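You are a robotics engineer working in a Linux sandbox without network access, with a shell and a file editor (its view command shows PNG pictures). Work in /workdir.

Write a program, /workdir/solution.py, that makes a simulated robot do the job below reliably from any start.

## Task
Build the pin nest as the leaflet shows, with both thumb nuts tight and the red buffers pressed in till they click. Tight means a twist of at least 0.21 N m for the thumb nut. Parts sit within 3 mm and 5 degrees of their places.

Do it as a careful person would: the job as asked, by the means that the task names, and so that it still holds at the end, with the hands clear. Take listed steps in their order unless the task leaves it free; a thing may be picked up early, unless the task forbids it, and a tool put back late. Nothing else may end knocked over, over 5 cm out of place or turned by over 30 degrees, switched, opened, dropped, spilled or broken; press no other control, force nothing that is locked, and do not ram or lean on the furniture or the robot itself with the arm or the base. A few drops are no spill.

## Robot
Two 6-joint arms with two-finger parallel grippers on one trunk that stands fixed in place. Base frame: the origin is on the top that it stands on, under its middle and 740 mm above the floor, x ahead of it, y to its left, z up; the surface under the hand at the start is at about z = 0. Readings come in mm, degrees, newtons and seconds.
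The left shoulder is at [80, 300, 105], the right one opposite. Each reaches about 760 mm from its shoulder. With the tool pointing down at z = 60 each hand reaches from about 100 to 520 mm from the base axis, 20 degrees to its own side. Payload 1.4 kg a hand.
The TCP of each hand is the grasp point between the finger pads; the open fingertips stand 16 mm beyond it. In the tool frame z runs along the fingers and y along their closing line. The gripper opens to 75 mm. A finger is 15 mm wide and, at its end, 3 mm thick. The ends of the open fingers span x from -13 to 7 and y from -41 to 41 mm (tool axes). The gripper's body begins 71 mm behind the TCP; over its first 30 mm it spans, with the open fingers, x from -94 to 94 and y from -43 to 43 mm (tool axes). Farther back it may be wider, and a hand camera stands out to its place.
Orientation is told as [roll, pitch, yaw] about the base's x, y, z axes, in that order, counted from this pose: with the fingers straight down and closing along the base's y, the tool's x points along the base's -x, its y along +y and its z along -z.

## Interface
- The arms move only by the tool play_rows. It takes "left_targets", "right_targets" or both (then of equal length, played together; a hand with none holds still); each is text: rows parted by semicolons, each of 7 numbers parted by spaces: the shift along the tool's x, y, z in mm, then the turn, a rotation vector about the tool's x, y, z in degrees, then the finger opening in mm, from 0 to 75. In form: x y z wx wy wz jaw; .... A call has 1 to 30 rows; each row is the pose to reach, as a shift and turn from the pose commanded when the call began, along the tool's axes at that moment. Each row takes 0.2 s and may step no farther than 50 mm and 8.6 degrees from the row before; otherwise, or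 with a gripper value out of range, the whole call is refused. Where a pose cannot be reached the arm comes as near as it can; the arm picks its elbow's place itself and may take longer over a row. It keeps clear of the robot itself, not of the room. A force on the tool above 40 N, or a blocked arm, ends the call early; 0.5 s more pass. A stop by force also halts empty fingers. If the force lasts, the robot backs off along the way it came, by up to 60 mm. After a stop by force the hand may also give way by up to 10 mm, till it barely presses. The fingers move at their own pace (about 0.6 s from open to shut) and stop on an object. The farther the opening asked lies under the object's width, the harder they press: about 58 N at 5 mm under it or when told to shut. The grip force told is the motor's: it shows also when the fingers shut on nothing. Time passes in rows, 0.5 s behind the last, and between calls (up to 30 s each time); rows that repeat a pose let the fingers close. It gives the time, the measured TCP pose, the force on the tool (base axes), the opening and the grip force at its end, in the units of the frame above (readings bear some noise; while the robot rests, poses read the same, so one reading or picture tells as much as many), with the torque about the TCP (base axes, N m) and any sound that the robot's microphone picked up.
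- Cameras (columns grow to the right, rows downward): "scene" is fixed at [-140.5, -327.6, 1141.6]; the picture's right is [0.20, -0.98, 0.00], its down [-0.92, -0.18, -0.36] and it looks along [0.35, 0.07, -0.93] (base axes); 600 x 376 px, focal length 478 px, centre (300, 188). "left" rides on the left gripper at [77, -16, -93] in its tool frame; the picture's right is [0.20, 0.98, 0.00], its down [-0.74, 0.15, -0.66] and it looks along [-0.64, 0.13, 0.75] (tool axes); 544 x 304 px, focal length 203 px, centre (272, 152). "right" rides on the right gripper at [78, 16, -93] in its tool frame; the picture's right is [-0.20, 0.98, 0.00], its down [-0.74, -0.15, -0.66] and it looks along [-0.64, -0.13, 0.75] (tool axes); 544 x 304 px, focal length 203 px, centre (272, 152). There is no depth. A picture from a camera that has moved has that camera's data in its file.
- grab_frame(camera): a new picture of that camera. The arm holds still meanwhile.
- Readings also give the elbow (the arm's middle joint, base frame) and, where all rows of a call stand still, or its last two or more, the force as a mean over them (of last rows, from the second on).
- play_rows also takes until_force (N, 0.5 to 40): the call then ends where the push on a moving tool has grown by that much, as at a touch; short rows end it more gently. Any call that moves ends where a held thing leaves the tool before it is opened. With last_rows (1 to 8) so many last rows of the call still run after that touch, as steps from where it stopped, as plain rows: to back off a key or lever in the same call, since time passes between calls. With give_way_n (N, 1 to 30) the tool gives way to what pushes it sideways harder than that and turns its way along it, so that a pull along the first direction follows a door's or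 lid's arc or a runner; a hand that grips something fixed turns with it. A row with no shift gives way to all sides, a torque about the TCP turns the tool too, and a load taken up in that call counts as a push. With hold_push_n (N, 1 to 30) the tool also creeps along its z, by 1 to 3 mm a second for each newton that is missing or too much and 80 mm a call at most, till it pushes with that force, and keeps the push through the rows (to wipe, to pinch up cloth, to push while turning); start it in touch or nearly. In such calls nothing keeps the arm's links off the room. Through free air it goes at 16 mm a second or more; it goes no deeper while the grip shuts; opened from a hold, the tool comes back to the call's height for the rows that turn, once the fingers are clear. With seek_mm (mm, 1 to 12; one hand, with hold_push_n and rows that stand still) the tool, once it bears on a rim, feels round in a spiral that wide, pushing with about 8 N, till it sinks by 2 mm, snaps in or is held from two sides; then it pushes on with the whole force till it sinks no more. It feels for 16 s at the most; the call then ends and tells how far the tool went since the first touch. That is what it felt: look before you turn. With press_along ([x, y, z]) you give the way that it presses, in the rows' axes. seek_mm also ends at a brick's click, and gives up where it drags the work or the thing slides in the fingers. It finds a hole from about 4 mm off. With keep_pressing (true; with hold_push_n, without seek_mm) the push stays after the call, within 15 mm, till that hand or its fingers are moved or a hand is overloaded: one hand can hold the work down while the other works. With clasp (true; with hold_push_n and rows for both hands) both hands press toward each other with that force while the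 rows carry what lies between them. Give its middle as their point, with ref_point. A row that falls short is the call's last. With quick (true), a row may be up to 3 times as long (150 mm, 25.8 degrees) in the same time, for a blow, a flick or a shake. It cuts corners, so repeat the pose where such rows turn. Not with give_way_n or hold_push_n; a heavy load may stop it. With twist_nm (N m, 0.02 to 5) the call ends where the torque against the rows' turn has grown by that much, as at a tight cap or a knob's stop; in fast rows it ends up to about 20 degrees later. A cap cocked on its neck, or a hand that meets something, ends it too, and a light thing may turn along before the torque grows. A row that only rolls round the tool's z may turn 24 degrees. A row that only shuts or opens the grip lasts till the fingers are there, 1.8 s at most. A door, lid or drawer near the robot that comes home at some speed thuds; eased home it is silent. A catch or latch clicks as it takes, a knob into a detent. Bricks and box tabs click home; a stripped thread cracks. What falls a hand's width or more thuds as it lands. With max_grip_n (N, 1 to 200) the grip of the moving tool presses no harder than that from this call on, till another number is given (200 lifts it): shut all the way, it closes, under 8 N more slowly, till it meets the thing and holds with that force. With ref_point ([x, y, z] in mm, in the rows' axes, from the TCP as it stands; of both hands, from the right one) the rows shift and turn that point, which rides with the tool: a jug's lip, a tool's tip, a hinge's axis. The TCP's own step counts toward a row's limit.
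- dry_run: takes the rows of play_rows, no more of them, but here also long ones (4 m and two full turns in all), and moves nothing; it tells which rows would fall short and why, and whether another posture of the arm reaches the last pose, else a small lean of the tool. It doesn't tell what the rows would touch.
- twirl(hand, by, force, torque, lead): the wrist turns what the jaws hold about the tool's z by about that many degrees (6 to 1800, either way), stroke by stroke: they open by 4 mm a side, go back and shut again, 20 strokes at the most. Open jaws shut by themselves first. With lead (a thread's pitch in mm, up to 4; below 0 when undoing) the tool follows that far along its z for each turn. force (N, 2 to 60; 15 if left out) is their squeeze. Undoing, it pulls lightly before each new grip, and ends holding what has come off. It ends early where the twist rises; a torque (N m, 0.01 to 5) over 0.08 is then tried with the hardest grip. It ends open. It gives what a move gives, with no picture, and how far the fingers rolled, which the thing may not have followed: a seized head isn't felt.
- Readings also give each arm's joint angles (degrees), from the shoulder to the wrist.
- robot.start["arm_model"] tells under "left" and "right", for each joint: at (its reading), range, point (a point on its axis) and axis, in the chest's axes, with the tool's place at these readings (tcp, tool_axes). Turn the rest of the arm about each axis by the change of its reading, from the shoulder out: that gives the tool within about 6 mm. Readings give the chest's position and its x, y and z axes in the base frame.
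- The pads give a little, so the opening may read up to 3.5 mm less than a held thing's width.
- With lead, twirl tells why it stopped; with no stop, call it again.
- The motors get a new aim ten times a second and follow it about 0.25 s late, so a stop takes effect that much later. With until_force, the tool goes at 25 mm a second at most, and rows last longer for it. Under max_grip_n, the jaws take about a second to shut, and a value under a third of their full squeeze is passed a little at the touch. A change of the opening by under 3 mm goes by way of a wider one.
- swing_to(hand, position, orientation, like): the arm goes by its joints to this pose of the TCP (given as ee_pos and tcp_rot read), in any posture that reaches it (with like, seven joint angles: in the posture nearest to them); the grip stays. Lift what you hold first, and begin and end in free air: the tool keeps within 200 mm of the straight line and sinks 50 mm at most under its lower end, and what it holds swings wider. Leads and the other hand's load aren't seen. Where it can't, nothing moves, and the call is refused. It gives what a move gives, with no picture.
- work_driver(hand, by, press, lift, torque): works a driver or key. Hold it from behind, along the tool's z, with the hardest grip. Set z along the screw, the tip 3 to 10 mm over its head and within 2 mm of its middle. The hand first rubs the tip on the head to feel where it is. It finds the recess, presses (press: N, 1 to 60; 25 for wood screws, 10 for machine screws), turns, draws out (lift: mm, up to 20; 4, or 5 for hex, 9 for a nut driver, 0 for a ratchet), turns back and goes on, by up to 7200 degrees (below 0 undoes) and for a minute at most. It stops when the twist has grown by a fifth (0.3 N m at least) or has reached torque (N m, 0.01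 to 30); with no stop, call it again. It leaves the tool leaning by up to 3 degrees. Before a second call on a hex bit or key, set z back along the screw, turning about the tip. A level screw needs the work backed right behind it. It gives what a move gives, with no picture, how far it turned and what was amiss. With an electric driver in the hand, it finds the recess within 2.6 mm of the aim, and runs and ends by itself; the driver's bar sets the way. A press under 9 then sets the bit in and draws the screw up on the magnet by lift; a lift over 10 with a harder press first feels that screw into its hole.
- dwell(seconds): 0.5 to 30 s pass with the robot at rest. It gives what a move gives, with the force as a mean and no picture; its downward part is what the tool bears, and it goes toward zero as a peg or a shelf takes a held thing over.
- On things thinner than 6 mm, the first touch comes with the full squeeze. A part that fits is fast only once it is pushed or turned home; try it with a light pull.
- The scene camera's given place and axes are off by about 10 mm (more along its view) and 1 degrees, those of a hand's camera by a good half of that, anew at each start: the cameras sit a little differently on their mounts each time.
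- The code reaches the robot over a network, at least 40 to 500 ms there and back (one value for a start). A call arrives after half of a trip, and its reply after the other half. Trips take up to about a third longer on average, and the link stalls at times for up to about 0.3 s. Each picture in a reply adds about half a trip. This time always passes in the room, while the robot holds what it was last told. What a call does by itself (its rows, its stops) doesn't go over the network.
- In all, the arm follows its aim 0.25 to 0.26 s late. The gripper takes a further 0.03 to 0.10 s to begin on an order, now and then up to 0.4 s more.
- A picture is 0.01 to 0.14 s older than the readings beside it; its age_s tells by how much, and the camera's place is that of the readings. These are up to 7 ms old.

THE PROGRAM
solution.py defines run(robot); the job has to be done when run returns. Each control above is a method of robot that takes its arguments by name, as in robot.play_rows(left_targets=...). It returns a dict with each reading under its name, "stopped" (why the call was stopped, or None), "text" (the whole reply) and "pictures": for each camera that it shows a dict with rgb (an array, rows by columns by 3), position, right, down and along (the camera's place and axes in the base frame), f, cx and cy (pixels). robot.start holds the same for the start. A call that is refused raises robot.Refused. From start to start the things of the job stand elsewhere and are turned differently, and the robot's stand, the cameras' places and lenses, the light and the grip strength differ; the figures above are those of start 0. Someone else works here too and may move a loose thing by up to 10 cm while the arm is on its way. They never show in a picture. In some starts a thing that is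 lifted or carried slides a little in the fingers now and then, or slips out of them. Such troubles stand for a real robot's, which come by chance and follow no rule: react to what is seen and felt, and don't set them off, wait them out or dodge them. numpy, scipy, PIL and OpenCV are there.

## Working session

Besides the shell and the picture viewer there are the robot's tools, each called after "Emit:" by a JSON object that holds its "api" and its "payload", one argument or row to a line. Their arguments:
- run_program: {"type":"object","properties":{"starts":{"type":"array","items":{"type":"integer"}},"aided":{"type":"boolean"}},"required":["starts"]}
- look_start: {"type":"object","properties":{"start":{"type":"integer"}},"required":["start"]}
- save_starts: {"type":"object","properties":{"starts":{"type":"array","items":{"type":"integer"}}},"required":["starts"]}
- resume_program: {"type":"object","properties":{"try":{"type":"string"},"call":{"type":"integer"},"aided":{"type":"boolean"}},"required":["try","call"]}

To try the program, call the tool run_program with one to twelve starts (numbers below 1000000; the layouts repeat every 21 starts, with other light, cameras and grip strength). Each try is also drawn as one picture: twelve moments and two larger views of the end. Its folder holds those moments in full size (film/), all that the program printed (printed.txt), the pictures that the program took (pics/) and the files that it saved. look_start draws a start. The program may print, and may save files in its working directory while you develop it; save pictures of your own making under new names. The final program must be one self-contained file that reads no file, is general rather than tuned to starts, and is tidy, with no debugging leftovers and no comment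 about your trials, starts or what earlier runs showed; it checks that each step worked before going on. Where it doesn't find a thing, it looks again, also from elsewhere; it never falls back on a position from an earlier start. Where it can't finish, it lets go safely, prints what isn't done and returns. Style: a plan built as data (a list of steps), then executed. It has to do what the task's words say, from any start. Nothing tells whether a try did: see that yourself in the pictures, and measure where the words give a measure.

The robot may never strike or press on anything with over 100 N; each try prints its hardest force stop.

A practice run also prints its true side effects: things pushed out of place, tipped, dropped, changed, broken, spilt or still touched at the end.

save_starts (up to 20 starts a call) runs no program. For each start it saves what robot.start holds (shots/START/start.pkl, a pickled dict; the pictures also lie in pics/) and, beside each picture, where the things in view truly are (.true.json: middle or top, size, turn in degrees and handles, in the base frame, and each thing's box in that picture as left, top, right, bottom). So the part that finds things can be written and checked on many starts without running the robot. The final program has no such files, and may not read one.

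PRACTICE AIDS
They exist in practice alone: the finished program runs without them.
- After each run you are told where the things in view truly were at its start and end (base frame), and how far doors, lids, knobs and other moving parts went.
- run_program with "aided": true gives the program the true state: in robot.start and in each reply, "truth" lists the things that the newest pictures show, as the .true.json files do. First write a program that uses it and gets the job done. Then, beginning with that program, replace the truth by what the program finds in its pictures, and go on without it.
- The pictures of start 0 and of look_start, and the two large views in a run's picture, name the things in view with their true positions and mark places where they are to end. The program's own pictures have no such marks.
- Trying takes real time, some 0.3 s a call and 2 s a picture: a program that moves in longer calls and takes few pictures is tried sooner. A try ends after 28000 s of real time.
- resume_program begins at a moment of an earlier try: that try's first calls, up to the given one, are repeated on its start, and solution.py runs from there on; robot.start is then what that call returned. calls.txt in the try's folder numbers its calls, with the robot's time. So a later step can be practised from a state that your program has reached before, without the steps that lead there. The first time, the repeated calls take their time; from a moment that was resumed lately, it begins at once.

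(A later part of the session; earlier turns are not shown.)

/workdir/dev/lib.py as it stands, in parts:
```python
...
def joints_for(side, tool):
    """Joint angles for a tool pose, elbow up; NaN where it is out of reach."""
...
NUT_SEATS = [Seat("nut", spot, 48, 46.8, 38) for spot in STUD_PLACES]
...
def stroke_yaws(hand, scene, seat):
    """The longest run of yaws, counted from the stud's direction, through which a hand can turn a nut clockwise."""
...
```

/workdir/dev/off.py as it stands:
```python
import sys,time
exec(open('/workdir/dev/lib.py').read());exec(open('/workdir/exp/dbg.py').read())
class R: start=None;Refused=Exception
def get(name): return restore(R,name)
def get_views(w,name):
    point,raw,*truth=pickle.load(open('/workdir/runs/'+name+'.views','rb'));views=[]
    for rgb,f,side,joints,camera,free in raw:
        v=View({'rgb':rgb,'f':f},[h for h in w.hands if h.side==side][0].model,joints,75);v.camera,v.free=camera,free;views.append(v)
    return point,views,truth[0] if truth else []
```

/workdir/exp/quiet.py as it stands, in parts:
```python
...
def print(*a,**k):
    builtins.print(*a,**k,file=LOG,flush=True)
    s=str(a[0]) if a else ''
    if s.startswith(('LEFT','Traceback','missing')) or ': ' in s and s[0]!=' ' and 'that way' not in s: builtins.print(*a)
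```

```bash
cd /workdir; cat dev/sum.sh dev/lg.sh; bash dev/sum.sh 041_start138; ls runs/041_start138 | grep -v jpg | head -60
```

```text
#!/bin/bash
for r in "$@"; do echo "#### $r"; grep -v -E "^   (trim|settle|#|off by|width|grip|foot from|landed|lowered|nut height|stroke|twist|check|eased)|^$" $( [ -f /workdir/runs/$r/log.txt ] && echo /workdir/runs/$r/log.txt || echo /workdir/runs/$r/printed.txt) | sed -E 's/([0-9]\.[0-9])[0-9]{3,}(e-[0-9]+)?/\1/g' | cut -c1-150; done
#!/bin/bash
# lg.sh RUN from to width
f=/workdir/runs/$1/log.txt; [ -f $f ] || f=/workdir/runs/$1/printed.txt
sed -n "/$2/,/$3/p" $f | grep -v -E "^   (trim|check|settle)|^$|^base" | sed -E 's/([0-9]\.[0-9])[0-9]{3,}(e-[0-9]+)?/\1/g' | cut -c1-${4:-130}
#### 041_start138
   sure of brass pin [(0.81, [27.0, 146.0, 37.0], 0), (0.41, [219.0, 818.0, 35.0], 0), (0.39, [223.0, 832.0, 35.0], 0), (0.36, [36.0, 146.0, 33.0], 0)
   sure of steel pin [(0.77, [400.0, 194.0, 35.0], 0), (0.77, [153.0, 288.0, 36.0], 0), (0.76, [150.0, 192.0, 36.0], 0), (0.74, [387.0, 92.0, 35.0], 0
   sure of sleeve [(0.87, [138.0, 61.0, 7.0], 0), (0.83, [123.0, -84.0, 8.0], 0), (0.59, [222.0, 875.0, 6.0], 0), (0.51, [294.0, 778.0, 6.0], 0), (0.4
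   sure of nut [(0.89, [127.0, -195.0, 9.0], 0), (0.88, [376.0, -55.0, 8.0], 0), (0.59, [313.0, -209.0, 27.0], 0), (0.57, [358.0, -266.0, 27.0], 0), (
   sure of buffer [(0.84, [196.0, -155.0, 15.0], 0), (0.84, [196.0, -155.0, 15.0], 0), (0.83, [176.0, -100.0, 15.0], 0), (0.82, [176.0, -100.0, 15.0],
   sure of steel pin [(0.77, [316.0, 470.0, 17.0], 94), (0.45, [307.0, 493.0, 12.0], 97), (0.4, [303.0, 694.0, 13.0], 99), (0.33, [268.0, 777.0, 15.0]
base [259.  51.   9.] 0; keeper [ 352. -224.   20.] 0; holder [300. 327.   9.] 0; stud [260. -44.  33.] 0; stud [259. 146.  33.] 0; plate rest [ 352. 
== brass pin in the middle hole  t 92.2 call 52 real 169
   chose 14.3 left [ 26.98 145.57  36.92] lean 0.0 tilt -2.4 spin -0.0
   dry run 14 left hand would fall short: row 11 (row 11: joint 4 at its end (1 is at the shoulder); short by 10.0 mm and 269.0 degrees; another postu
== steel pin 1 in its hole  t 171.6 call 81 real 261
   chose 17.3 left [400.37 194.33  35.02] lean 0.3 tilt 1.5 spin -0.0
== steel pin 2 in its hole  t 215.7 call 109 real 324
   chose 16.3 left [150.   191.72  36.36] lean 0.1 tilt -2.8 spin -0.0
== steel pin 3 in its hole  t 260.7 call 139 real 385
   chose 17.4 left [387.04  91.68  35.43] lean 0.3 tilt 10.0 spin -0.1
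== steel pin 4 in its hole  t 306.8 call 170 real 449
   chose 79.3 left [315.52 470.29  16.93] lean 94.2 tilt 119.0 spin -8.3
steel pin 4 in its hole: the hand does not get to the steel pin
== steel pin 4 in its hole upset t 333.9 call 185 real 484
   searched [312.05 478.94  19.71] 3 missing {}
   truth steel pin [50.0, 390.0, 56.0] tilt 4 ours (array([ 66., 380.,  57.]), 0)
   truth steel pin [317.0, 469.0, 17.0] tilt 93 ours (array([314., 469.,  20.]), 91)
== steel pin 4 in its hole  t 353.5 call 199 real 510
   chose 103.8 left [313.54 468.67  19.59] lean 90.5 tilt 102.0 spin -1.4
   swung to 88.5 lean 128.0 [-1.71 -0.4  44.51]
   swung to 81.6 lean 121.6 [-1.94 -0.34 44.52]
   swung to 74.8 lean 114.3 [-2.82 -0.52 44.51]
   relay 99 85.0 [118.27 579.89  23.4 ]
   chose 92.0 left [131.02 571.14  17.48] lean 99.7 tilt 100.0 spin 2.1
   swung to 27.7 lean 67.3 [ 3.57 -0.57 49.09]
   dry run 13 left hand would fall short: row 9 (row 9: joint 6 at its end (1 is at the shoulder); short by 67.0 mm and 231.0 degrees; another posture
== steel pin 5 in its hole  t 488.6 call 274 real 699
   chose 141.2 left [152.74 288.12  35.98] lean 0.1 tilt -28.0 spin -0.1
   dry run 6 left hand would fall short: row 6 (row 6: the arm would meet the robot's body; short by 4.0 mm and 0.0 degrees; no clear posture reaches 
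steel pin 5 in its hole: the left hand cannot get there that way
== steel pin 5 in its hole  t 488.6 call 275 real 707
   chose 141.9 left [152.74 288.12  35.98] lean 0.1 tilt -28.0 spin -0.1
   dry run 6 left hand would fall short: row 6 (row 6: the arm would meet the robot's body; short by 31.0 mm and 0.0 degrees; no clear posture reaches
steel pin 5 in its hole: the left hand cannot get there that way
== steel pin 5 in its hole  t 488.6 call 276 real 715
   chose 152.5 left [152.74 288.12  35.98] lean 0.1 tilt -28.0 spin -0.1
== steel pin 6 in its hole  t 548.2 call 305 real 794
   chose 295.5 left [ 66.45 380.38  56.77] lean 0.1 tilt -10.0 spin -0.1
   dry run 13 left hand would fall short: row 9, 13 (row 9: the arm would meet the robot's body; short by 30.0 mm and 231.0 degrees; no clear posture 
steel pin 6 in its hole: the left hand cannot get there that way
== steel pin 6 in its hole  t 548.2 call 306 real 801
   chose 297.7 left [ 66.45 380.38  56.77] lean 0.1 tilt -10.0 spin -0.1
   dry run 13 left hand would fall short: row 9, 13 (row 9: the arm would meet the robot's body; short by 28.0 mm and 226.0 degrees; no clear posture 
steel pin 6 in its hole: the left hand cannot get there that way
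== steel pin 6 in its hole  t 548.2 call 307 real 814
   chose 321.8 left [ 66.45 380.38  56.77] lean 0.1 tilt -10.0 spin -0.1
   dry run 12 left hand would fall short: row 9, 12 (row 9: the arm would meet the robot's body; short by 30.0 mm and 237.0 degrees; no clear posture 
steel pin 6 in its hole: the left hand cannot get there that way
== steel pin 6 in its hole  t 548.2 call 308 real 820
   chose 330.5 left [ 66.45 380.38  56.77] lean 0.1 tilt -36.0 spin -0.1
   dry run 13 left hand would fall short: row 9, 13 (row 9: joint 6 at its end (1 is at the shoulder); short by 34.0 mm and 228.0 degrees; no clear po
steel pin 6 in its hole: the left hand cannot get there that way
== steel pin 6 in its hole  t 548.2 call 309 real 834
   chose 333.2 left [ 66.45 380.38  56.77] lean 0.1 tilt -36.0 spin -0.1
   dry run 13 left hand would fall short: row 10, 13 (row 10: the arm would meet the robot's body; short by 30.0 mm and 237.0 degrees; no clear postur
steel pin 6 in its hole: the left hand cannot get there that way
== steel pin 6 in its hole  t 548.2 call 310 real 847
   chose 340.1 left [ 66.45 380.38  56.77] lean 0.1 tilt -36.0 spin -0.1
   dry run 14 left hand would fall short: row 9, 14 (row 9: joint 6 at its end (1 is at the shoulder); short by 33.0 mm and 231.0 degrees; no clear po
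steel pin 6 in its hole: the left hand cannot get there that way
== steel pin 6 in its hole  t 548.2 call 311 real 860
   chose 340.4 left [ 66.45 380.38  56.77] lean 0.1 tilt -9.9 spin -0.1
   dry run 12 left hand would fall short: row 10, 12 (row 10: the arm would meet the robot's body; short by 28.0 mm and 245.0 degrees; no clear postur
steel pin 6 in its hole: the left hand cannot get there that way
== steel pin 6 in its hole  t 548.2 call 312 real 866
   chose 348.6 left [ 66.45 380.38  56.77] lean 0.1 tilt -36.0 spin -0.1
   dry run 11 left hand would fall short: row 9, 11 (row 9: the arm would meet the robot's body; short by 35.0 mm and 261.0 degrees; no clear posture 
steel pin 6 in its hole: the left hand cannot get there that way
== steel pin 6 in its hole  t 548.2 call 313 real 876
   chose 363.8 left [ 66.45 380.38  56.77] lean 0.1 tilt -36.0 spin -0.1
   dry run 14 left hand would fall short: row 9, 14 (row 9: joint 6 at its end (1 is at the shoulder); short by 32.0 mm and 224.0 degrees; no clear po
steel pin 6 in its hole: the left hand cannot get there that way
== steel pin 6 in its hole  t 548.2 call 314 real 889
   chose 377.7 left [ 66.45 380.38  56.77] lean 0.1 tilt -20.0 spin -0.1
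   dry run 11 left hand would fall short: row 9, 11 (row 9: the arm would meet the robot's body; short by 35.0 mm and 259.0 degrees; no clear posture 
steel pin 6 in its hole: the left hand cannot get there that way
== steel pin 6 in its hole  t 548.2 call 315 real 897
   chose 412.0 left [ 66.45 380.38  56.77] lean 0.1 tilt -28.0 spin -0.0
   dry run 14 left hand would fall short: row 9, 14 (row 9: the arm would meet the robot's body; short by 29.0 mm and 231.0 degrees; no clear posture 
steel pin 6 in its hole: the left hand cannot get there that way
== steel pin 6 in its hole  t 548.2 call 316 real 910
   chose 425.9 left [ 66.45 380.38  56.77] lean 0.1 tilt -36.0 spin -0.1
   dry run 9 left hand would fall short: row 9 (row 9: the arm would meet the robot's body; short by 18.0 mm and 0.0 degrees; no clear posture reaches
steel pin 6 in its hole: the left hand cannot get there that way
== steel pin 6 in its hole  t 548.2 call 317 real 918
   chose 443.5 left [ 66.45 380.38  56.77] lean 0.1 tilt -20.0 spin -0.1
   dry run 10 left hand would fall short: row 10 (row 10: the arm would meet the robot's body; short by 15.0 mm and 0.0 degrees; no clear posture reac
steel pin 6 in its hole: the left hand cannot get there that way
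== steel pin 6 in its hole  t 548.2 call 318 real 925
   chose 457.6 left [ 66.45 380.38  56.77] lean 0.1 tilt -36.0 spin -0.0
   dry run 14 left hand would fall short: row 9, 14 (row 9: the arm would meet the robot's body; short by 31.0 mm and 230.0 degrees; no clear posture 
steel pin 6 in its hole: the left hand cannot get there that way
== steel pin 6 in its hole  t 548.2 call 319 real 938
   chose 465.8 left [ 66.45 380.38  56.77] lean 0.1 tilt -10.0 spin -0.1
   dry run 11 left hand would fall short: row 10, 11 (row 10: the arm would meet the robot's body; short by 32.0 mm and 272.0 degrees; no clear postur
steel pin 6 in its hole: the left hand cannot get there that way
== steel pin 6 in its hole  t 548.2 call 320 real 946
   chose 481.2 left [ 66.45 380.38  56.77] lean 0.1 tilt -36.0 spin -0.0
   dry run 8 left hand would fall short: row 8 (row 8: the arm would meet the robot's body; short by 23.0 mm and 0.0 degrees; no clear posture reaches
steel pin 6 in its hole: the left hand cannot get there that way
== steel pin 6 in its hole  t 548.2 call 321 real 952
   chose 525.1 left [ 66.45 380.38  56.77] lean 0.1 tilt -36.0 spin -0.0
   dry run 16 left hand would fall short: row 9, 15, 16 (row 9: joint 6 at its end (1 is at the shoulder); short by 30.0 mm and 223.0 degrees; no clea
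steel pin 6 in its hole: the left hand cannot get there that way
== steel pin 6 in its hole  t 548.2 call 322 real 967
steel pin 6 in its hole: no steel pin is in sight and in reach
== steel pin 6 in its hole upset t 548.2 call 322 real 968
   dry run 11 left hand would fall short: row 8 (row 8: the arm would meet the robot's body; short by 30.0 mm and 227.0 degrees; another posture of th
   sure of steel pin [(0.54, [40.0, 387.0, 55.0], 0), (0.29, [176.0, 509.0, 36.0], 0), (0.25, [192.0, 497.0, 34.0], 0), (0.24, [175.0, 524.0, 35.0], 0
   sure of steel pin [(0.31, [175.0, 521.0, 20.0], 94), (0.25, [24.0, 391.0, 34.0], 101), (0.23, [15.0, 395.0, 17.0], 99), (0.22, [61.0, 383.0, 35.0],
   searched [ 66.45 380.38  56.77] 2 missing {}
== steel pin 6 in its hole  t 647.0 call 333 real 994
   chose 224.4 left [ 39.75 387.28  55.33] lean 0.2 tilt -10.0 spin -0.1
   dry run 4 left hand would fall short: row 4 (row 4: the arm would meet the robot's body; short by 13.0 mm and 0.0 degrees; no clear posture reaches
steel pin 6 in its hole: the left hand cannot get there that way
== steel pin 6 in its hole  t 647.0 call 334 real 998
   chose 249.0 left [ 39.75 387.28  55.33] lean 0.2 tilt -10.0 spin 0.0
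steel pin 6 in its hole: the hand does not get to the steel pin
== steel pin 6 in its hole upset t 668.1 call 346 real 1025
   searched [ 36.21 393.46  71.16] 2 missing {}
== steel pin 6 in its hole  t 679.9 call 356 real 1044
   chose 283.7 left [ 36.66 387.31  57.93] lean 1.0 tilt -10.0 spin -1.0
   dry run 4 left hand would fall short: row 4 (row 4: the arm would meet the robot's body; short by 33.0 mm and 0.0 degrees; no clear posture reaches
steel pin 6 in its hole: the left hand cannot get there that way
== steel pin 6 in its hole  t 679.9 call 357 real 1047
   chose 298.9 left [ 36.66 387.31  57.93] lean 1.0 tilt -10.0 spin -0.6
   dry run 5 left hand would fall short: row 5 (row 5: the arm would meet the robot's body; short by 12.0 mm and 0.0 degrees; no clear posture reaches
steel pin 6 in its hole: the left hand cannot get there that way
== steel pin 6 in its hole  t 679.9 call 358 real 1051
   chose 300.1 left [ 36.66 387.31  57.93] lean 1.0 tilt -9.9 spin -0.9
   dry run 4 left hand would fall short: row 4 (row 4: the arm would meet the robot's body; short by 25.0 mm and 0.0 degrees; no clear posture reaches
steel pin 6 in its hole: the left hand cannot get there that way
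== steel pin 6 in its hole  t 679.9 call 359 real 1054
   chose 304.8 left [ 36.66 387.31  57.93] lean 1.0 tilt -9.9 spin -0.8
   dry run 5 left hand would fall short: row 5 (row 5: the arm would meet the robot's body; short by 13.0 mm and 0.0 degrees; no clear posture reaches
steel pin 6 in its hole: the left hand cannot get there that way
== steel pin 6 in its hole  t 679.9 call 360 real 1057
   chose 307.5 left [ 36.66 387.31  57.93] lean 1.0 tilt -36.0 spin -1.0
   dry run 4 left hand would fall short: row 4 (row 4: the arm would meet the robot's body; short by 20.0 mm and 0.0 degrees; no clear posture reaches
steel pin 6 in its hole: the left hand cannot get there that way
== steel pin 6 in its hole  t 679.9 call 361 real 1061
   chose 313.3 left [ 36.66 387.31  57.93] lean 1.0 tilt -36.0 spin -1.0
   dry run 4 left hand would fall short: row 4 (row 4: the arm would meet the robot's body; short by 19.0 mm and 0.0 degrees; no clear posture reaches
steel pin 6 in its hole: the left hand cannot get there that way
== steel pin 6 in its hole  t 679.9 call 362 real 1065
   chose 314.5 left [ 36.66 387.31  57.93] lean 1.0 tilt -36.0 spin -0.9
   dry run 4 left hand would fall short: row 4 (row 4: the arm would meet the robot's body; short by 20.0 mm and 0.0 degrees; no clear posture reaches
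steel pin 6 in its hole: the left hand cannot get there that way
== steel pin 6 in its hole  t 679.9 call 363 real 1069
   chose 319.9 left [ 36.66 387.31  57.93] lean 1.0 tilt -9.9 spin -0.6
steel pin 6 in its hole: the hand does not get to the steel pin
== steel pin 6 in its hole upset t 711.6 call 378 real 1098
   searched [ 25.28 392.97  72.64] 2 missing {}
== steel pin 6 in its hole  t 723.1 call 388 real 1115
   chose 350.8 left [ 35.72 385.08  60.6 ] lean 1.9 tilt -36.0 spin -1.0
   dry run 4 left hand would fall short: row 4 (row 4: the arm would meet the robot's body; short by 17.0 mm and 0.0 degrees; no clear posture reaches
steel pin 6 in its hole: the left hand cannot get there that way
== steel pin 6 in its hole  t 723.1 call 389 real 1121
   chose 379.8 left [ 35.72 385.08  60.6 ] lean 1.9 tilt -36.0 spin -1.8
steel pin 6 in its hole: the hand does not get to the steel pin
== steel pin 6 in its hole upset t 747.0 call 404 real 1159
   searched [ 33.09 383.69  76.42] 2 missing {}
== steel pin 6 in its hole  t 758.2 call 414 real 1176
   chose 417.7 left [ 34.43 383.71  60.91] lean 2.0 tilt -36.0 spin -1.2
   dry run 3 left hand would fall short: row 3 (row 3: the arm would meet the robot's body; short by 16.0 mm and 0.0 degrees; no clear posture reaches
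steel pin 6 in its hole: the left hand cannot get there that way
== steel pin 6 in its hole  t 758.2 call 415 real 1181
   chose 460.5 left [ 34.43 383.71  60.91] lean 2.0 tilt -28.0 spin -1.2
steel pin 6 in its hole: the hand does not get to the steel pin
== steel pin 6 in its hole upset t 782.7 call 430 real 1219
   searched [ 32.39 394.61  76.51] 2 missing {}
== steel pin 6 in its hole  t 794.6 call 440 real 1236
   chose 354.3 left [ 31.52 388.82  62.16] lean 2.3 tilt -10.0 spin -2.2
   dry run 4 left hand would fall short: row 4 (row 4: the arm would meet the robot's body; short by 13.0 mm and 0.0 degrees; no clear posture reaches
steel pin 6 in its hole: the left hand cannot get there that way
== steel pin 6 in its hole  t 794.6 call 441 real 1242
   chose 374.8 left [ 31.52 388.82  62.16] lean 2.3 tilt 10.0 spin -1.5
steel pin 6 in its hole: the hand does not get to the steel pin
== steel pin 6 in its hole upset t 818.3 call 456 real 1276
   searched [ 26.41 390.68  67.38] 3 missing {}
== steel pin 6 in its hole  t 836.6 call 470 real 1302
   chose 428.7 left [ 32.27 391.96  59.74] lean 2.3 tilt -10.0 spin 1.2
steel pin 6 in its hole: the hand does not get to the steel pin
== steel pin 6 in its hole upset t 860.1 call 485 real 1336
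   searched [ 43.06 386.54  76.12] 2 missing {}
== steel pin 6 in its hole  t 871.0 call 495 real 1352
   chose 360.6 left [ 26.75 389.94  61.02] lean 2.2 tilt -10.0 spin -0.4
steel pin 6 in its hole: the hand does not get to the steel pin
LEFT ['steel pin 6 in its hole', 'sleeve 1 on its stud', 'sleeve 2 on its stud', 'keeper over the pins', 'thumb nut 1 on its stud', 'thumb nut 1 tight
c0081.pkl
c0109.pkl
c0139.pkl
c0170.pkl
c0199.pkl
c0274.pkl
c0305.pkl
c0333.pkl
c0356.pkl
c0388.pkl
c0414.pkl
c0440.pkl
c0470.pkl
c0495.pkl
calls.txt
d0199_search.pkl
d0199_search.views
d0333_search.pkl
d0333_search.views
d0356_search.pkl
d0356_search.views
d0388_search.pkl
d0388_search.views
d0414_search.pkl
d0414_search.views
d0440_search.pkl
d0440_search.views
d0470_search.pkl
d0470_search.views
d0495_search.pkl
d0495_search.views
film
film.png
log.txt
pics
printed.txt
s0.pkl
solution.py
x0185.pkl
x0275.pkl
x0276.pkl
x0306.pkl
x0307.pkl
x0308.pkl
x0309.pkl
x0310.pkl
x0311.pkl
x0312.pkl
x0313.pkl
x0314.pkl
x0315.pkl
x0316.pkl
x0317.pkl
x0318.pkl
x0319.pkl
x0320.pkl
x0321.pkl
x0322.pkl
x0334.pkl
x0346.pkl
```

```bash
cd /workdir; bash dev/sum.sh 041_start148 | cut -c1-220
```

```text
#### 041_start148
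   sure of brass pin [(0.7, [434.0, 92.0, 35.0], 0), (0.52, [442.0, 98.0, 33.0], 0), (0.52, [428.0, 87.0, 34.0], 0), (0.43, [429.0, 101.0, 37.0], 0), 
   sure of steel pin [(0.75, [383.0, 397.0, 35.0], 0), (0.72, [415.0, 222.0, 35.0], 0), (0.71, [418.0, 161.0, 35.0], 0), (0.64, [509.0, 459.0, 37.0], 
   sure of sleeve [(0.87, [228.0, -85.0, 7.0], 0), (0.84, [197.0, 94.0, 7.0], 0), (0.55, [273.0, 825.0, 6.0], 0), (0.53, [346.0, 825.0, 6.0], 0), (0.5
   sure of nut [(0.88, [192.0, 150.0, 8.0], 0), (0.87, [226.0, -348.0, 9.0], 0), (0.57, [396.0, -147.0, 28.0], 0), (0.55, [390.0, -106.0, 29.0], 0), (
   sure of buffer [(0.81, [461.0, 30.0, 14.0], 0), (0.81, [461.0, 30.0, 14.0], 0), (0.81, [82.0, -96.0, 16.0], 0), (0.51, [455.0, 24.0, 13.0], 0), (0.
   sure of steel pin [(0.77, [281.0, 512.0, 16.0], 99), (0.69, [115.0, 459.0, 17.0], 99), (0.47, [375.0, 740.0, 13.0], 102), (0.46, [275.0, 884.0, 16.
base [307. 100.   9.] 0; keeper [ 397. -147.   20.] 0; holder [240. 369.   9.] 0; stud [307.   5.  33.] 0; stud [306. 195.  33.] 0; plate rest [ 397. 
== brass pin in the middle hole  t 107.7 call 52 real 165
   chose 17.6 left [434.39  91.72  35.07] lean 0.1 tilt 10.0 spin -0.0
brass pin in the middle hole: stopped in row 8 (left hand): the held thing left the tool; the commanded pose is now the measured one
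== brass pin in the middle hole upset t 163.5 call 69 real 212
   sure of brass pin [(0.39, [444.0, 38.0, 35.0], 0), (0.23, [429.0, 44.0, 35.0], 0), (0.21, [436.0, 25.0, 35.0], 0), (0.19, [442.0, 54.0, 36.0], 0), 
   sure of buffer [(0.38, [426.0, -1.0, 14.0], 0), (0.3, [430.0, -6.0, 14.0], 0), (0.29, [433.0, 4.0, 14.0], 0), (0.24, [419.0, 3.0, 14.0], 0), (0.18,
   sure of brass pin [(0.66, [457.0, 29.0, 18.0], 98), (0.28, [473.0, 17.0, 14.0], 100), (0.27, [448.0, 39.0, 16.0], 98), (0.26, [462.0, 39.0, 17.0], 
   sure of buffer [(0.69, [433.0, -0.0, 11.0], 90), (0.45, [426.0, -8.0, 11.0], 91), (0.4, [432.0, -7.0, 9.0], 94), (0.32, [427.0, -0.0, 9.0], 93), (0
   sure of buffer [(0.38, [429.0, -2.0, 14.0], 180), (0.28, [435.0, 3.0, 14.0], 180), (0.21, [425.0, 1.0, 14.0], 180), (0.14, [421.0, -7.0, 14.0], 180
   searched [357.34  91.68 134.49] 3 missing {}
   truth brass pin [460.0, 30.0, 16.0] tilt 99 ours (array([457.,  29.,  18.]), 98)
   truth steel pin [118.0, 458.0, 16.0] tilt 99 ours (array([115., 459.,  17.]), 99)
   truth steel pin [283.0, 511.0, 16.0] tilt 99 ours (array([281., 512.,  16.]), 99)
   truth buffer [437.0, -1.0, 9.0] tilt 90 ours (array([433.,  -0.,  11.]), 90)
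== brass pin in the middle hole  t 183.8 call 83 real 233
   chose 82.1 left [456.62  29.44  17.55] lean 98.0 tilt 124.0 spin 3.2
   swung to -32.3 lean 7.5 [ 2.99 -1.91 39.11]
brass pin in the middle hole: the brass pin is not in the fingers as it was
== brass pin in the middle hole upset t 296.1 call 142 real 374
   relay 0 36.4 [373.29 269.38  52.32]
   dry run 14 left hand would fall short: row 11, 12, 13, 14 (row 11: joint 4 at its end (1 is at the shoulder); short by 19.0 mm and 313.0 degrees; a
brass pin in the middle hole: the left hand cannot get there that way
== brass pin in the middle hole upset t 299.1 call 144 real 388
   relay 0 32.2 [186.71  30.62  52.32]
brass pin in the middle hole: stopped in row 10 (left hand): the force on the tool passed its limit at 44 N (the readings are from after the stop); th
== brass pin in the middle hole upset t 326.8 call 154 real 418
   relay 99 80.5 [157.72  19.1   26.4 ]
   searched [198.23  36.97  80.32] 3 missing {}
   truth brass pin [160.0, -11.0, 16.0] tilt 99 ours (array([155., -11.,  17.]), 99)
   truth steel pin [118.0, 458.0, 16.0] tilt 99 ours (array([115., 459.,  17.]), 99)
   truth steel pin [283.0, 511.0, 16.0] tilt 99 ours (array([281., 512.,  16.]), 99)
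   truth buffer [437.0, -1.0, 9.0] tilt 90 ours (array([433.,  -0.,  11.]), 90)
== brass pin in the middle hole  t 374.8 call 179 real 477
   chose 63.8 right [154.8  -11.47  17.23] lean 99.4 tilt 100.0 spin -4.1
brass pin in the middle hole: stopped in row 8 (right hand): the held thing left the tool; the commanded pose is now the measured one
== brass pin in the middle hole upset t 409.6 call 195 real 513
   sure of brass pin [(0.38, [169.0, 13.0, 34.0], 0), (0.29, [173.0, 24.0, 34.0], 0), (0.26, [162.0, 21.0, 35.0], 0), (0.23, [179.0, 3.0, 34.0], 0), (
   sure of brass pin [(0.76, [167.0, 35.0, 15.0], 100), (0.34, [153.0, 19.0, 16.0], 97), (0.31, [169.0, 23.0, 16.0], 98), (0.3, [176.0, 32.0, 14.0], 1
   searched [211.25 -21.52 133.84] 3 missing {}
   truth brass pin [172.0, 34.0, 16.0] tilt 99 ours (array([167.,  35.,  15.]), 100)
   truth steel pin [118.0, 458.0, 16.0] tilt 99 ours (array([115., 459.,  17.]), 99)
   truth steel pin [283.0, 511.0, 16.0] tilt 99 ours (array([281., 512.,  16.]), 99)
   truth buffer [437.0, -1.0, 9.0] tilt 90 ours (array([433.,  -0.,  11.]), 90)
== brass pin in the middle hole  t 429.4 call 209 real 535
   chose 58.2 right [167.02  34.51  15.43] lean 99.8 tilt 100.0 spin -2.3
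   swung to -11.3 lean 28.1 [ 3.78  0.78 43.98]
   relay 0 28.8 [135.18  -0.85  50.84]
   chose 14.8 left [129.86   0.12  37.12] lean 0.3 tilt -6.5 spin 0.0
brass pin in the middle hole: the hand does not get to the brass pin
== brass pin in the middle hole upset t 529.4 call 256 real 646
   searched [130.59   3.51  42.62] 2 missing {}
   truth steel pin [118.0, 458.0, 16.0] tilt 99 ours (array([115., 459.,  17.]), 99)
   truth steel pin [283.0, 511.0, 16.0] tilt 99 ours (array([281., 512.,  16.]), 99)
   truth buffer [437.0, -1.0, 9.0] tilt 90 ours (array([433.,  -0.,  11.]), 90)
== brass pin in the middle hole  t 543.0 call 266 real 659
   chose 40.0 left [131.11   0.71  37.33] lean 0.4 tilt -3.1 spin -0.2
== steel pin 1 in its hole  t 593.8 call 295 real 715
   chose 15.0 left [382.68 397.    35.49] lean 0.1 tilt -2.8 spin 0.0
== steel pin 2 in its hole  t 642.2 call 322 real 780
   chose 16.8 left [415.18 221.75  35.06] lean 0.1 tilt 2.7 spin 0.1
== steel pin 3 in its hole  t 687.2 call 348 real 843
   chose 21.2 left [418.36 161.34  35.43] lean 0.1 tilt 10.0 spin 0.0
== steel pin 4 in its hole  t 726.9 call 371 real 905
   chose 32.1 left [509.21 459.43  36.84] lean 0.2 tilt 19.9 spin 0.2
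== steel pin 5 in its hole  t 779.6 call 398 real 980
   chose 64.7 left [115.04 459.32  17.09] lean 98.7 tilt 100.0 spin 8.8
   swung to 21.8 lean 61.9 [ 4.77 -0.23 49.6 ]
== steel pin 6 in its hole  t 856.3 call 433 real 1096
   chose 85.6 left [281.16 512.04  16.11] lean 98.6 tilt 124.0 spin 6.7
   swung to 121.4 lean 161.3 [ 0.99 -0.25 48.  ]
   swung to 121.1 lean 161.0 [ 1.17 -0.29 48.02]
   swung to 121.3 lean 161.5 [ 1.11 -0.25 48.05]
   relay 99 79.4 [178.55 584.95  19.05]
   chose 66.5 left [179.53 576.52  18.  ] lean 98.4 tilt 100.0 spin 5.5
   swung to 68.1 lean 108.0 [ 1.83 -0.41 47.32]
   swung to 51.7 lean 91.7 [ 1.87 -0.47 46.66]
   swung to 48.0 lean 88.0 [ 1.83 -0.51 46.5 ]
   dry run 11 left hand would fall short: row 9 (row 9: joint 6 at its end (1 is at the shoulder); short by 44.0 mm and 224.0 degrees; another posture
== sleeve 1 on its stud  t 1021.9 call 514 real 1349
   chose 30.3 left [228.07 -85.31   6.7 ] lean 0.0 tilt -2.1 spin 0.0
== sleeve 2 on its stud  t 1093.1 call 556 real 1480
   chose 31.0 left [196.77  93.78   6.89] lean 0.0 tilt 3.0 spin 0.0
== keeper over the pins  t 1148.2 call 586 real 1559
   chose 35.5 right [ 396.55 -146.77   19.94] lean 0.0 tilt -1.4 spin -0.0
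   keeper from base [ 1.89 -3.61 85.78 -1.18 -0.63  0.47]
   keeper from base [ 0.64 -0.75 66.2  -0.13  0.11 -0.35]
   keeper from base [-0.06 -0.03 30.02  0.18 -0.15  0.07]
== thumb nut 1 on its stud  t 1198.6 call 611 real 1659
   chose 23.6 left [192.37 149.9    8.19] lean 0.0 tilt 1.0 spin 0.0
thumb nut 1 on its stud: the hand does not get to the nut
== thumb nut 1 on its stud upset t 1228.6 call 626 real 1715
   searched [194.33 147.35  25.45] 3 missing {}
   truth buffer [437.0, -1.0, 9.0] tilt 90 ours (array([433.,  -0.,  11.]), 90)
== thumb nut 1 on its stud  t 1250.2 call 640 real 1741
   chose 24.4 right [ 226.24 -347.73    9.28] lean 0.0 tilt -9.4 spin 0.0
== thumb nut 1 tight  t 1294.0 call 662 real 1817
thumb nut 1 tight: the right hand cannot turn so far
== thumb nut 1 tight upset t 1312.9 call 669 real 1880
thumb nut 1 tight: the robot refused a move: row 1 steps farther than a row can; nothing moved
== thumb nut 1 tight upset t 1314.1 call 670 real 1881
thumb nut 1 tight: the robot refused a move: row 1 steps farther than a row can; nothing moved
== thumb nut 1 tight upset t 1315.6 call 671 real 1883
thumb nut 1 tight: the robot refused a move: row 1 steps farther than a row can; nothing moved
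== thumb nut 1 tight upset t 1317.3 call 672 real 1885
thumb nut 1 tight: the robot refused a move: row 1 steps farther than a row can; nothing moved
== thumb nut 1 tight upset t 1319.1 call 673 real 1886
thumb nut 1 tight: the robot refused a move: row 1 steps farther than a row can; nothing moved
== thumb nut 1 tight upset t 1320.6 call 674 real 1888
thumb nut 1 tight: the robot refused a move: row 1 steps farther than a row can; nothing moved
== thumb nut 1 tight upset t 1322.2 call 675 real 1889
thumb nut 1 tight: the robot refused a move: row 1 steps farther than a row can; nothing moved
== thumb nut 1 tight upset t 1323.7 call 676 real 1891
thumb nut 1 tight: the robot refused a move: row 1 steps farther than a row can; nothing moved
LEFT ['thumb nut 1 tight', 'thumb nut 2 on its stud', 'thumb nut 2 tight', 'buffer 1 in its hole', 'buffer 1 clicked home', 'buffer 2 in its hole', 'b
```

```bash
cd /workdir; bash dev/lg.sh 041_start148 "== thumb nut 1 on its stud  t 1250" "t 1315.6" 200; sed -n '660,672p' runs/041_start148/calls.txt | cut -c1-900
```

```text
== thumb nut 1 on its stud  t 1250.2 call 640 real 1741
   chose 24.4 right [ 226.24 -347.73    9.28] lean 0.0 tilt -9.4 spin 0.0
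   #170 part score 0.85 seen 1.00 moved [-1.43 -0.48 -0.7  -0.07  0.09  0.  ]
   #171 part score 0.82 seen 1.00 moved [ 0.65  0.1   0.67  0.07 -0.07 -0.  ]
   off by [ 0.19 -0.35  0.21]
   width 26.7 56.9
   #172 held score 0.74 seen 0.59 moved [ 0.62  0.19  0.04  0.02 -0.1  -0.  ]
   grip [-0.97 -0.41 20.43] -0.8
   #173 held score 0.84 seen 0.59 moved [ 0.27 -0.21  0.   -2.4  -1.5   0.06]
   #174 base score 0.92 seen 0.41 moved [ 1.8  -2.41  0.98 -0.2   0.08 -0.3 ]
   foot from entry [-4.95  6.65 32.97] [-0.8   2.29]
   #175 held score 0.82 seen 0.60 moved [ 0.32 -0.14  0.15  0.19  0.1  -0.  ]
   #176 base score 0.82 seen 0.33 moved [-2.5   2.02  0.47  0.11  0.28  0.23]
   foot from entry [ 1.21 -1.8   4.54] [ 0.52 -0.44]
   landed [ 0.13  0.14 -1.96]
   #177 held score 0.81 seen 0.60 moved [ 0.39 -0.66  0.32 -2.1  -1.19  0.07]
   #178 base score 0.81 seen 0.36 moved [ 0.38 -0.38 -0.66  0.01 -0.02  0.19]
   foot from entry [ 0.36 -0.86 -1.24] [0.21 1.94]
== thumb nut 1 tight  t 1294.0 call 662 real 1817
   #179 base score 0.81 seen 0.35 moved [-0.02  0.05  0.07  0.05  0.13  0.03]
   #180 nut score 0.71 seen 0.58 moved [ 0.04 -0.24  8.31 -0.   -0.02  0.  ]
   nut height 8.31 tcp off [ 0.47 -1.04 20.36]
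   stroke 0 [-3.4   2.56 19.98] 26.9 0.06 1302.2
   #181 base score 0.86 seen 0.36 moved [ 0.43  1.01  0.02  0.02  0.04 -0.18]
   #182 nut score 0.75 seen 1.00 moved [ 0.08 -0.34  7.88  0.03 -0.04 -0.  ]
   nut height 7.88 tcp off [ 3.84 -2.69 23.74]
   stroke 1 [-3.86  2.37 23.02] 27.3 0.07 1311.2
thumb nut 1 tight: the right hand cannot turn so far
== thumb nut 1 tight upset t 1312.9 call 669 real 1880
thumb nut 1 tight: the robot refused a move: row 1 steps farther than a row can; nothing moved
== thumb nut 1 tight upset t 1314.1 call 670 real 1881
thumb nut 1 tight: the robot refused a move: row 1 steps farther than a row can; nothing moved
== thumb nut 1 tight upset t 1315.6 call 671 real 1883
660 1289.7 s play_rows
661 1294.0 s play_rows
662 1294.5 s grab_frame
663 1295.2 s grab_frame
664 1296.7 s play_rows
665 1302.2 s play_rows
666 1306.1 s play_rows
667 1306.5 s grab_frame
668 1311.2 s play_rows
669 1312.9 s play_rows
670 1314.1 s play_rows
671 1315.6 s play_rows
672 1317.3 s play_rows
```

```bash
cd /workdir; cat src/a_geometry.py; cat src/d_calibration.py
```

```text
"""Build the pin nest: seven pins, two sleeves, the keeper, two thumb nuts and two buffers.

Lengths are in mm and angles in degrees. A pose is a 4x4 matrix; a step is six numbers,
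a shift and a rotation vector, both along the base axes.
"""
import itertools
import re
from collections import Counter, namedtuple
from contextlib import suppress
from functools import cache, cached_property

import cv2
import numpy as np
from scipy.sparse.csgraph import shortest_path
from scipy.spatial.transform import Rotation

DEG = np.pi / 180
UP = np.array([0.0, 0.0, 1.0])


# ---------------------------------------------------------------- poses

def rot_x(angle):
    c, s = np.cos(angle * DEG), np.sin(angle * DEG)
    return np.array([[1, 0, 0], [0, c, -s], [0, s, c]])


def rot_y(angle):
    c, s = np.cos(angle * DEG), np.sin(angle * DEG)
    return np.array([[c, 0, s], [0, 1, 0], [-s, 0, c]])


def rot_z(angle):
    c, s = np.cos(angle * DEG), np.sin(angle * DEG)
    return np.array([[c, -s, 0], [s, c, 0], [0, 0, 1]])


def rot_vector(vector):
    return cv2.Rodrigues(np.asarray(vector, float) * DEG)[0]


def pose(place=(0, 0, 0), axes=np.eye(3)):
    result = np.eye(4)
    result[:3, :3], result[:3, 3] = axes, place
    return result


def inverse(frame):
    return pose(-frame[:3, 3] @ frame[:3, :3], frame[:3, :3].T)


def out_of(frame, points):
    return np.asarray(points) @ frame[:3, :3].T + frame[:3, 3]


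def into(frame, points):
    return (points - frame[:3, 3]) @ frame[:3, :3]


def nudged(frame, step):
    return pose(frame[:3, 3] + step[:3], rot_vector(step[3:]) @ frame[:3, :3])


def raised(frame, height):
    return pose(frame[:3, 3] + height * UP, frame[:3, :3])


def step_between(start, end):
    turn = Rotation.from_matrix(end[:3, :3] @ start[:3, :3].T).as_rotvec(degrees=True)
    return np.r_[end[:3, 3] - start[:3, 3], turn]


def lever(arm):
    """Matrix that turns a step of a body into the step of a point of it at `arm`."""
    x, y, z = arm * DEG
    result = np.eye(6)
    result[:3, 3:] = [[0, z, -y], [-z, 0, x], [y, -x, 0]]
    return result


def spread(*deviations):
    return np.diag(np.square(np.array(deviations, float)))


def length(vectors):
    return np.sqrt(np.einsum("...k,...k", vectors, vectors))


def unit(vectors):
    return vectors / (length(vectors)[..., None] + 1e-9)


def heading(vector):
    return np.arctan2(vector[1], vector[0]) / DEG


def lean_of(frame):
    return np.arccos(np.clip(frame[2, 2], -1, 1)) / DEG


# ---------------------------------------------------------------- arm kinematics

SIDES = {"left": 1, "right": -1}
JOINT_MIN = np.array([-148.0, -88, 2, -88, 2, -118])
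JOINT_MAX = np.array([173.0, 118, 175, 88, 178, 118])
FINGERS_DOWN = np.diag([-1.0, 1, -1])
UPPER_ARM, FOREARM, WRIST_LINK = 264.0, np.array([245.0, 0, 60]), 74.0
WRIST_TO_TCP = np.array([-44, 0, -166.3])


def arm_foot(side):
    return np.array([60.0, 300 * side, 105])


def arm_chain(side, joints):
    """Tool pose, and the shoulder, elbow and two wrist points."""
    axes = rot_z(-side * joints[0])
    shoulder = arm_foot(side) + 20 * axes[:, 0]
    axes = axes @ rot_y(joints[1])
    elbow = shoulder + UPPER_ARM * axes[:, 2]
    axes = axes @ rot_y(joints[2] - 90)
    wrist = elbow + axes @ FOREARM
    axes = axes @ rot_y(joints[3] - 90)
    knuckle = wrist - WRIST_LINK * axes[:, 2]
    axes = axes @ rot_x(side * (joints[4] - 90)) @ rot_z(side * joints[5])
    return pose(knuckle + axes @ WRIST_TO_TCP, axes @ FINGERS_DOWN), np.array([shoulder, elbow, wrist, knuckle])


def tool_at(side, joints):
    return arm_chain(side, joints)[0]


def joints_for(side, tool):
    """Joint angles for a tool pose, elbow up; NaN where it is out of reach."""
    axes = tool[:3, :3] @ FINGERS_DOWN
    knuckle = tool[:3, 3] - axes @ WRIST_TO_TCP - arm_foot(side)
    swing = heading(knuckle)
    local = rot_z(-swing) @ axes
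    sway = np.arcsin(np.clip(-local[1, 2], -1, 1)) / DEG
    pitch = np.arctan2(local[0, 2], local[2, 2])
    roll = np.arctan2(local[1, 0], local[1, 1]) / DEG
    out = np.hypot(knuckle[0], knuckle[1]) - 20 + WRIST_LINK * np.sin(pitch)
    up = knuckle[2] + WRIST_LINK * np.cos(pitch)
    forearm = length(FOREARM)
    cosine = (out ** 2 + up ** 2 - UPPER_ARM ** 2 - forearm ** 2) / (2 * UPPER_ARM * forearm)
    if abs(cosine) > 0.97:
        return np.full(6, np.nan)
    bend = np.arccos(cosine)
    shoulder = (np.arctan2(out, up) - np.arctan2(forearm * np.sin(bend), UPPER_ARM + forearm * cosine)) / DEG
    elbow = (bend + np.arctan2(FOREARM[2], FOREARM[0])) / DEG
    return np.array([-side * swing, shoulder, elbow, pitch / DEG + 180 - shoulder - elbow, 90 + side * sway, side * roll])


def joint_room(joints):
    """How far the tightest joint is from its limit."""
    return float(np.nan_to_num(np.minimum(joints - JOINT_MIN, JOINT_MAX - joints), nan=-99).min())


def weight_torques(side, joints):
    """Rough torque of the arm's own weight on each joint, in N m."""
    tool, (shoulder, elbow, wrist, knuckle) = arm_chain(side, joints)
    centres = np.array([(shoulder + elbow) / 2, (elbow + wrist) / 2, knuckle, knuckle + 70 * tool[:3, 2]])
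    weights = np.array([12.7, 9.8, 8.3, 7.4]) / 1000
    ahead = rot_z(-side * joints[0])[:, 0]
    pitches = [weights[k:] @ (centres[k:] - pivot) @ ahead for k, pivot in enumerate((shoulder, elbow, wrist))]
    sway = weights[3] * 70 * np.sin((90 - joints[4]) * DEG)
    return np.array([0, *pitches, sway, 0])


def tool_pose(place, yaw=0.0, tilt=0.0):
    """Fingers down, then tilted forward about their closing line."""
    return pose(place, rot_z(yaw) @ rot_y(-tilt) @ FINGERS_DOWN)


def yaw_of(tool):
    return heading(tool[:3, 1]) - 90


def tool_reading(reply, name):
    axes = Rotation.from_euler("xyz", reply[name + "_tcp_rot"], degrees=True).as_matrix()
    return pose(reply[name + "_ee_pos"], axes @ FINGERS_DOWN)


def camera_reading(frame):
    u, _, v = np.linalg.svd(np.array([frame["right"], frame["down"], frame["along"]]).T)
    return pose(frame["position"], u @ v)


# ---------------------------------------------------------------- calibration

BACKLASH = np.array([0.18, 0.06, 0.0, 0.08, 0.12, 0.2])
VIEW_DOUBT = spread(1.0, 1.0, 0.8, 0.2, 0.2, 0.2)
Sighting = namedtuple("Sighting", "view thing relative information")


class ArmModel:
    """Where an arm and its camera truly are for given joint readings.

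    The terms are six joint offsets, the shift and tilt of the foot, the sag of four joints
    and the step of the camera on its mount.
    """
    DEVIATIONS = np.array([1, 1, 2, 3, 2, 2.5, 10, 8, 5, 0.7, 0.7, 0.1, 0.25, 0.5, 1, 4, 4, 6, 0.5, 0.5, 0.5])

    def __init__(self, side, mount):
        self.side, self.told_mount, self.mount = side, mount, mount
        self.terms, self.deviations = np.zeros(21), self.DEVIATIONS.copy()

    def fit_mount(self, frames, jaw):
        """Find the camera on its mount from the outline of the fingers, which is the same in all frames."""
        grey = np.median([np.minimum(frame["rgb"].mean(2), 125) for frame in frames], 0)
        picture = Picture(np.dstack([grey] * 3), frames[0]["f"], self.told_mount, dark_inside=True)
        to_tcp = lever(-self.told_mount[:3, 3])
        fit = fit_outline([picture], Fingers(self.side, jaw), pose(), to_tcp @ spread(*self.DEVIATIONS[15:]) @ to_tcp.T,
                          (18, 14, 10, 6, 4, 3, 2, 2, 2))
        if fit.score > 0.6:
            self.mount = inverse(fit.pose) @ self.told_mount
            self.deviations[15:] = [0.1, 0.1, 0.1, 0.02, 0.02, 0.02]
        return fit.score > 0.6

    def foot(self, terms):
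        return pose(arm_foot(self.side) + terms[6:9], rot_x(terms[9]) @ rot_y(terms[10])) @ pose(-arm_foot(self.side))

    def bend(self, torques, terms):
        return terms[:6] + np.r_[0, terms[11:15], 0] * torques

    def tool(self, joints):
        bend = self.bend(weight_torques(self.side, joints), self.terms)
        return self.foot(self.terms) @ tool_at(self.side, joints + bend)

    def camera(self, joints):
        return self.tool(joints) @ nudged(self.mount, self.terms[15:])

    def joints(self, tool):
        """The readings at which the tool is truly at this pose."""
        true = joints_for(self.side, inverse(self.foot(self.terms)) @ tool)
        return true - self.bend(weight_torques(self.side, true - self.terms[:6]), self.terms)

    def camera_slopes(self, joints):
        """The camera's step per unit of each term."""
        camera, tool = self.camera(joints), self.tool(joints)
        by_joint = np.array([step_between(camera, self.camera(joints + 0.1 * row)) / 0.1 for row in np.eye(6)]).T
        by_foot = lever(camera[:3, 3] - arm_foot(self.side))[:, :5]
        by_sag = (by_joint * weight_torques(self.side, joints))[:, 1:5]
        return np.hstack([by_joint, by_foot, by_sag, np.kron(np.eye(2), tool[:3, :3])])


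class View(Picture):
    """A hand camera's picture, tied to the joint readings it was taken at."""

    def __init__(self, frame, model, joints, jaw):
        super().__init__(frame["rgb"], frame["f"], model.camera(joints))
        self.model, self.joints, self.error = model, joints, np.zeros(6)
        self.mask_gripper(model.side, model.tool(joints), jaw)

    def doubt_at(self, point, doubt=VIEW_DOUBT):
        """What the doubt in the camera's pose means for a thing at this point."""
        to_point = lever(point - self.eye)
        return to_point @ doubt @ to_point.T

    def sighting(self, thing, fit):
        floor = spread(0.3, 0.3, 0.5, 0.1, 0.1, 0.1)
        information = np.linalg.solve(np.eye(6) + fit.information @ floor, fit.information)
        return Sighting(self, thing, inverse(self.camera) @ fit.pose, information)


def resting_prior(thing):
    """What lying on the table says about a thing's pose: its step from there and the information on that."""
    axis = thing.pose[:3, 2]
    tilt = np.cross(UP, axis) / DEG
    height = KEEPER_REST if thing.shape is KEEPER else 0
    if lean_of(thing.pose) > 20:
        return np.zeros(6), np.linalg.inv(spread(30, 30, 5, 10, 10, 10))
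    return np.r_[0, 0, thing.place[2] - height, tilt], np.linalg.inv(spread(100, 100, 0.3, 0.1, 0.1, 30))


def adjust(models, sightings, rounds=4):
    """Fit the arms' terms, the views' own errors and the things' poses to all sightings at once."""
    views = list(dict.fromkeys(sighting.view for sighting in sightings))
    things = list(dict.fromkeys(sighting.thing for sighting in sightings))
    sizes = [21] * len(models) + [6] * (len(views) + len(things))
    slots = dict(zip([*models, *views, *things], np.split(np.arange(sum(sizes)), np.cumsum(sizes)[:-1])))
    for turn in range(rounds):
        normal, pull = np.zeros((sum(sizes), sum(sizes))), np.zeros(sum(sizes))

        def add(owners, slopes, miss, information):
            where = np.concatenate([slots[owner] for owner in owners])
            normal[np.ix_(where, where)] += slopes.T @ information @ slopes
            pull[where] -= slopes.T @ information @ miss

        for model in models:
            add([model], np.eye(21), model.terms, np.diag(model.deviations ** -2.0))
        for view in views:
            add([view], np.eye(6), view.error, np.linalg.inv(VIEW_DOUBT))
        for thing in things:
            add([thing], np.eye(6), *resting_prior(thing))
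        camera_slopes = {view: view.model.camera_slopes(view.joints) for view in views}
        for view, thing, relative, information in sightings:
            miss = step_between(thing.pose, view.camera @ relative)
            to_thing = lever(thing.place - view.eye)
            weight = 1 / (1 + miss @ information @ miss / 25) if turn else 1
            slopes = np.hstack([to_thing @ camera_slopes[view], to_thing, -np.eye(6)])
            add([view.model, view, thing], slopes, miss, weight * information)
        step = np.linalg.solve(normal, pull)
        for model in models:
            model.terms += step[slots[model]]
        for view in views:
            view.error = view.error + step[slots[view]]
            view.camera = nudged(view.model.camera(view.joints), view.error)
        for thing in things:
            thing.pose = nudged(thing.pose, step[slots[thing]])
```

```bash
cd /workdir; ls runs/041_start148/*.pkl | tail -14; cat > /tmp/q.py <<'E'
exec(open('/workdir/dev/off.py').read())
for n in ['c0662','x0669','x0670']:
    try: w=get('041_start148/%s.pkl'%n)
    except Exception as e: print(n,e);continue
    h=w.hand
    print(n,h.name,'reading',h.reading,'cmd',joints_for(h.side,h.command),h.command[:3,3],h.reply['right_joint angles'],h.reply['right_ee_pos'],h.reply['right_tcp_rot'])
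    print(h.reply['text'][:900])
    print(stroke_yaws(h,w.scene,NUT_SEATS[0]))
E
python3 /tmp/q.py
```

```text
runs/041_start148/x0144.pkl
runs/041_start148/x0154.pkl
runs/041_start148/x0195.pkl
runs/041_start148/x0256.pkl
runs/041_start148/x0626.pkl
runs/041_start148/x0669.pkl
runs/041_start148/x0670.pkl
runs/041_start148/x0671.pkl
runs/041_start148/x0672.pkl
runs/041_start148/x0673.pkl
runs/041_start148/x0674.pkl
runs/041_start148/x0675.pkl
runs/041_start148/x0676.pkl
runs/041_start148/x0677.pkl
c0662 right reading [ 54.78  32.44  75.01  72.77  86.62 -69.73] cmd [ 54.59  34.3   75.07  72.44  86.93 -69.77] [316.34   4.78  56.72] [54.9, 32.4, 0.0, 75.0, 72.7, 86.6, -69.7] [314.2, 7.0, 69.5] [1.3, -3.2, 124.5]
time: 1294.0
left_ee_pos: [179.6, 504.6, 206.2]
left_tcp_rot: [-1.5, -17.4, 61.2]
left_force: [0.8, 0.0, -2.6]
left_ft_torque: [0.03, 0.01, -0.05]
left_gripper_width: 75.0
left_gripper_force: 0.0
left_joint angles: [-60.7, -11.1, 0.0, 95.3, 78.4, 88.7, 0.5]
left_elbow: [44.9, 273.1, 364.0]
right_ee_pos: [314.2, 7.0, 69.5]
right_tcp_rot: [1.3, -3.2, 124.5]
right_force: [-7.5, -8.8, -0.2]
right_ft_torque: [0.64, -0.57, 0.07]
right_gripper_width: 26.7
right_gripper_force: 57.0
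right_joint angles: [54.9, 32.4, 0.0, 75.0, 72.7, 86.6, -69.7]
right_elbow: [152.9, -168.1, 328.1]
right joints allow a turn about the tool's z of: [190.0, -40.0]
chest position: [0.0, 0.1, 104.8]
chest axes: [[1.0, 0.0, 0.0], [0.0, 1.0, 0.0], [0.0, 0.0, 1.0]]
stops so far: 1, the hardest at 44 N
[98, 84, 70, 56, 42, 28, 14, 0, -14, -28, -42, -56, -70, -84, -98]
x0669 right reading [44.14 26.86 83.89 68.22 88.06 87.88] cmd [ 57.37  25.38  84.02  68.15  90.06 -95.95] [312.12  12.35  78.89] [44.2, 26.8, 0.0, 83.9, 68.2, 88.1, 87.9] [307.0, 8.8, 71.1] [1.1, 1.9, -43.7]
time: 1312.9
left_ee_pos: [179.5, 504.6, 207.1]
left_tcp_rot: [-1.5, -17.6, 61.3]
left_force: [1.2, -0.2, -1.4]
left_ft_torque: [0.06, 0.02, 0.01]
left_gripper_width: 75.0
left_gripper_force: 0.0
left_joint angles: [-60.8, -11.2, 0.0, 95.2, 78.4, 88.6, 0.5]
left_elbow: [44.9, 273.1, 364.0]
right_ee_pos: [307.0, 8.8, 71.1]
right_tcp_rot: [1.1, 1.9, -43.7]
right_force: [-0.4, 0.2, 0.7]
right_ft_torque: [-0.01, 0.04, 0.02]
right_gripper_width: 37.4
right_gripper_force: 0.1
right_joint angles: [44.2, 26.8, 0.0, 83.9, 68.2, 88.1, 87.9]
right_elbow: [160.0, -202.9, 341.0]
right hand out of reach, approached as far as the arm can: row 1 (row 1: the arm can't take that pose from this posture; short by 0.0 mm and 3.0 degrees)
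right joints allow a turn about the tool's z of: [20.0, -210.0]
chest position: [0.0, 0.1, 104.8]
chest axes: [[1.0, 0.0, 0.0], [0.0, 1.0, 0.0], [0.0, 0.0, 1.0]]
stops so fa
[98, 84, 70, 56, 42, 28, 14, 0, -14, -28, -42, -56, -70, -84, -98]
x0670 right reading [44.09 26.88 83.86 68.23 88.06 87.83] cmd [ 57.37  25.38  84.02  68.15  90.06 -95.95] [312.12  12.35  78.89] [44.1, 26.8, 0.0, 83.9, 68.2, 88.0, 87.9] [307.3, 8.6, 71.1] [1.1, 1.9, -43.7]
time: 1314.1
left_ee_pos: [179.5, 504.7, 207.1]
left_tcp_rot: [-1.5, -17.6, 61.3]
left_force: [0.7, 0.4, -0.8]
left_mean force: [0.39, 0.11, -1.15]
left_ft_torque: [0.05, 0.0, -0.02]
left_gripper_width: 75.0
left_gripper_force: 0.1
left_joint angles: [-60.8, -11.2, 0.0, 95.2, 78.4, 88.6, 0.5]
left_elbow: [44.9, 273.1, 364.0]
right_ee_pos: [307.3, 8.6, 71.1]
right_tcp_rot: [1.1, 1.9, -43.7]
right_force: [0.2, -0.4, -0.8]
right_mean force: [-0.87, -0.23, -0.02]
right_ft_torque: [-0.02, -0.03, -0.03]
right_gripper_width: 45.4
right_gripper_force: 0.1
right_joint angles: [44.1, 26.8, 0.0, 83.9, 68.2, 88.0, 87.9]
right_elbow: [160.0, -202.9, 341.0]
right joints allow a turn about the tool's z of: [20.0, -210.0]
chest position: [0.0, 0.1, 104.8]
chest axes: [[1.0, 0.0, 0.0], [0.0, 1.0, 0.0], [0.0, 0.0, 1.0]]
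stops so far: 1, the hardest at 44 N
[98, 84, 70, 56, 42, 28, 14, 0, -14, -28, -42, -56, -70, -84, -98]
```

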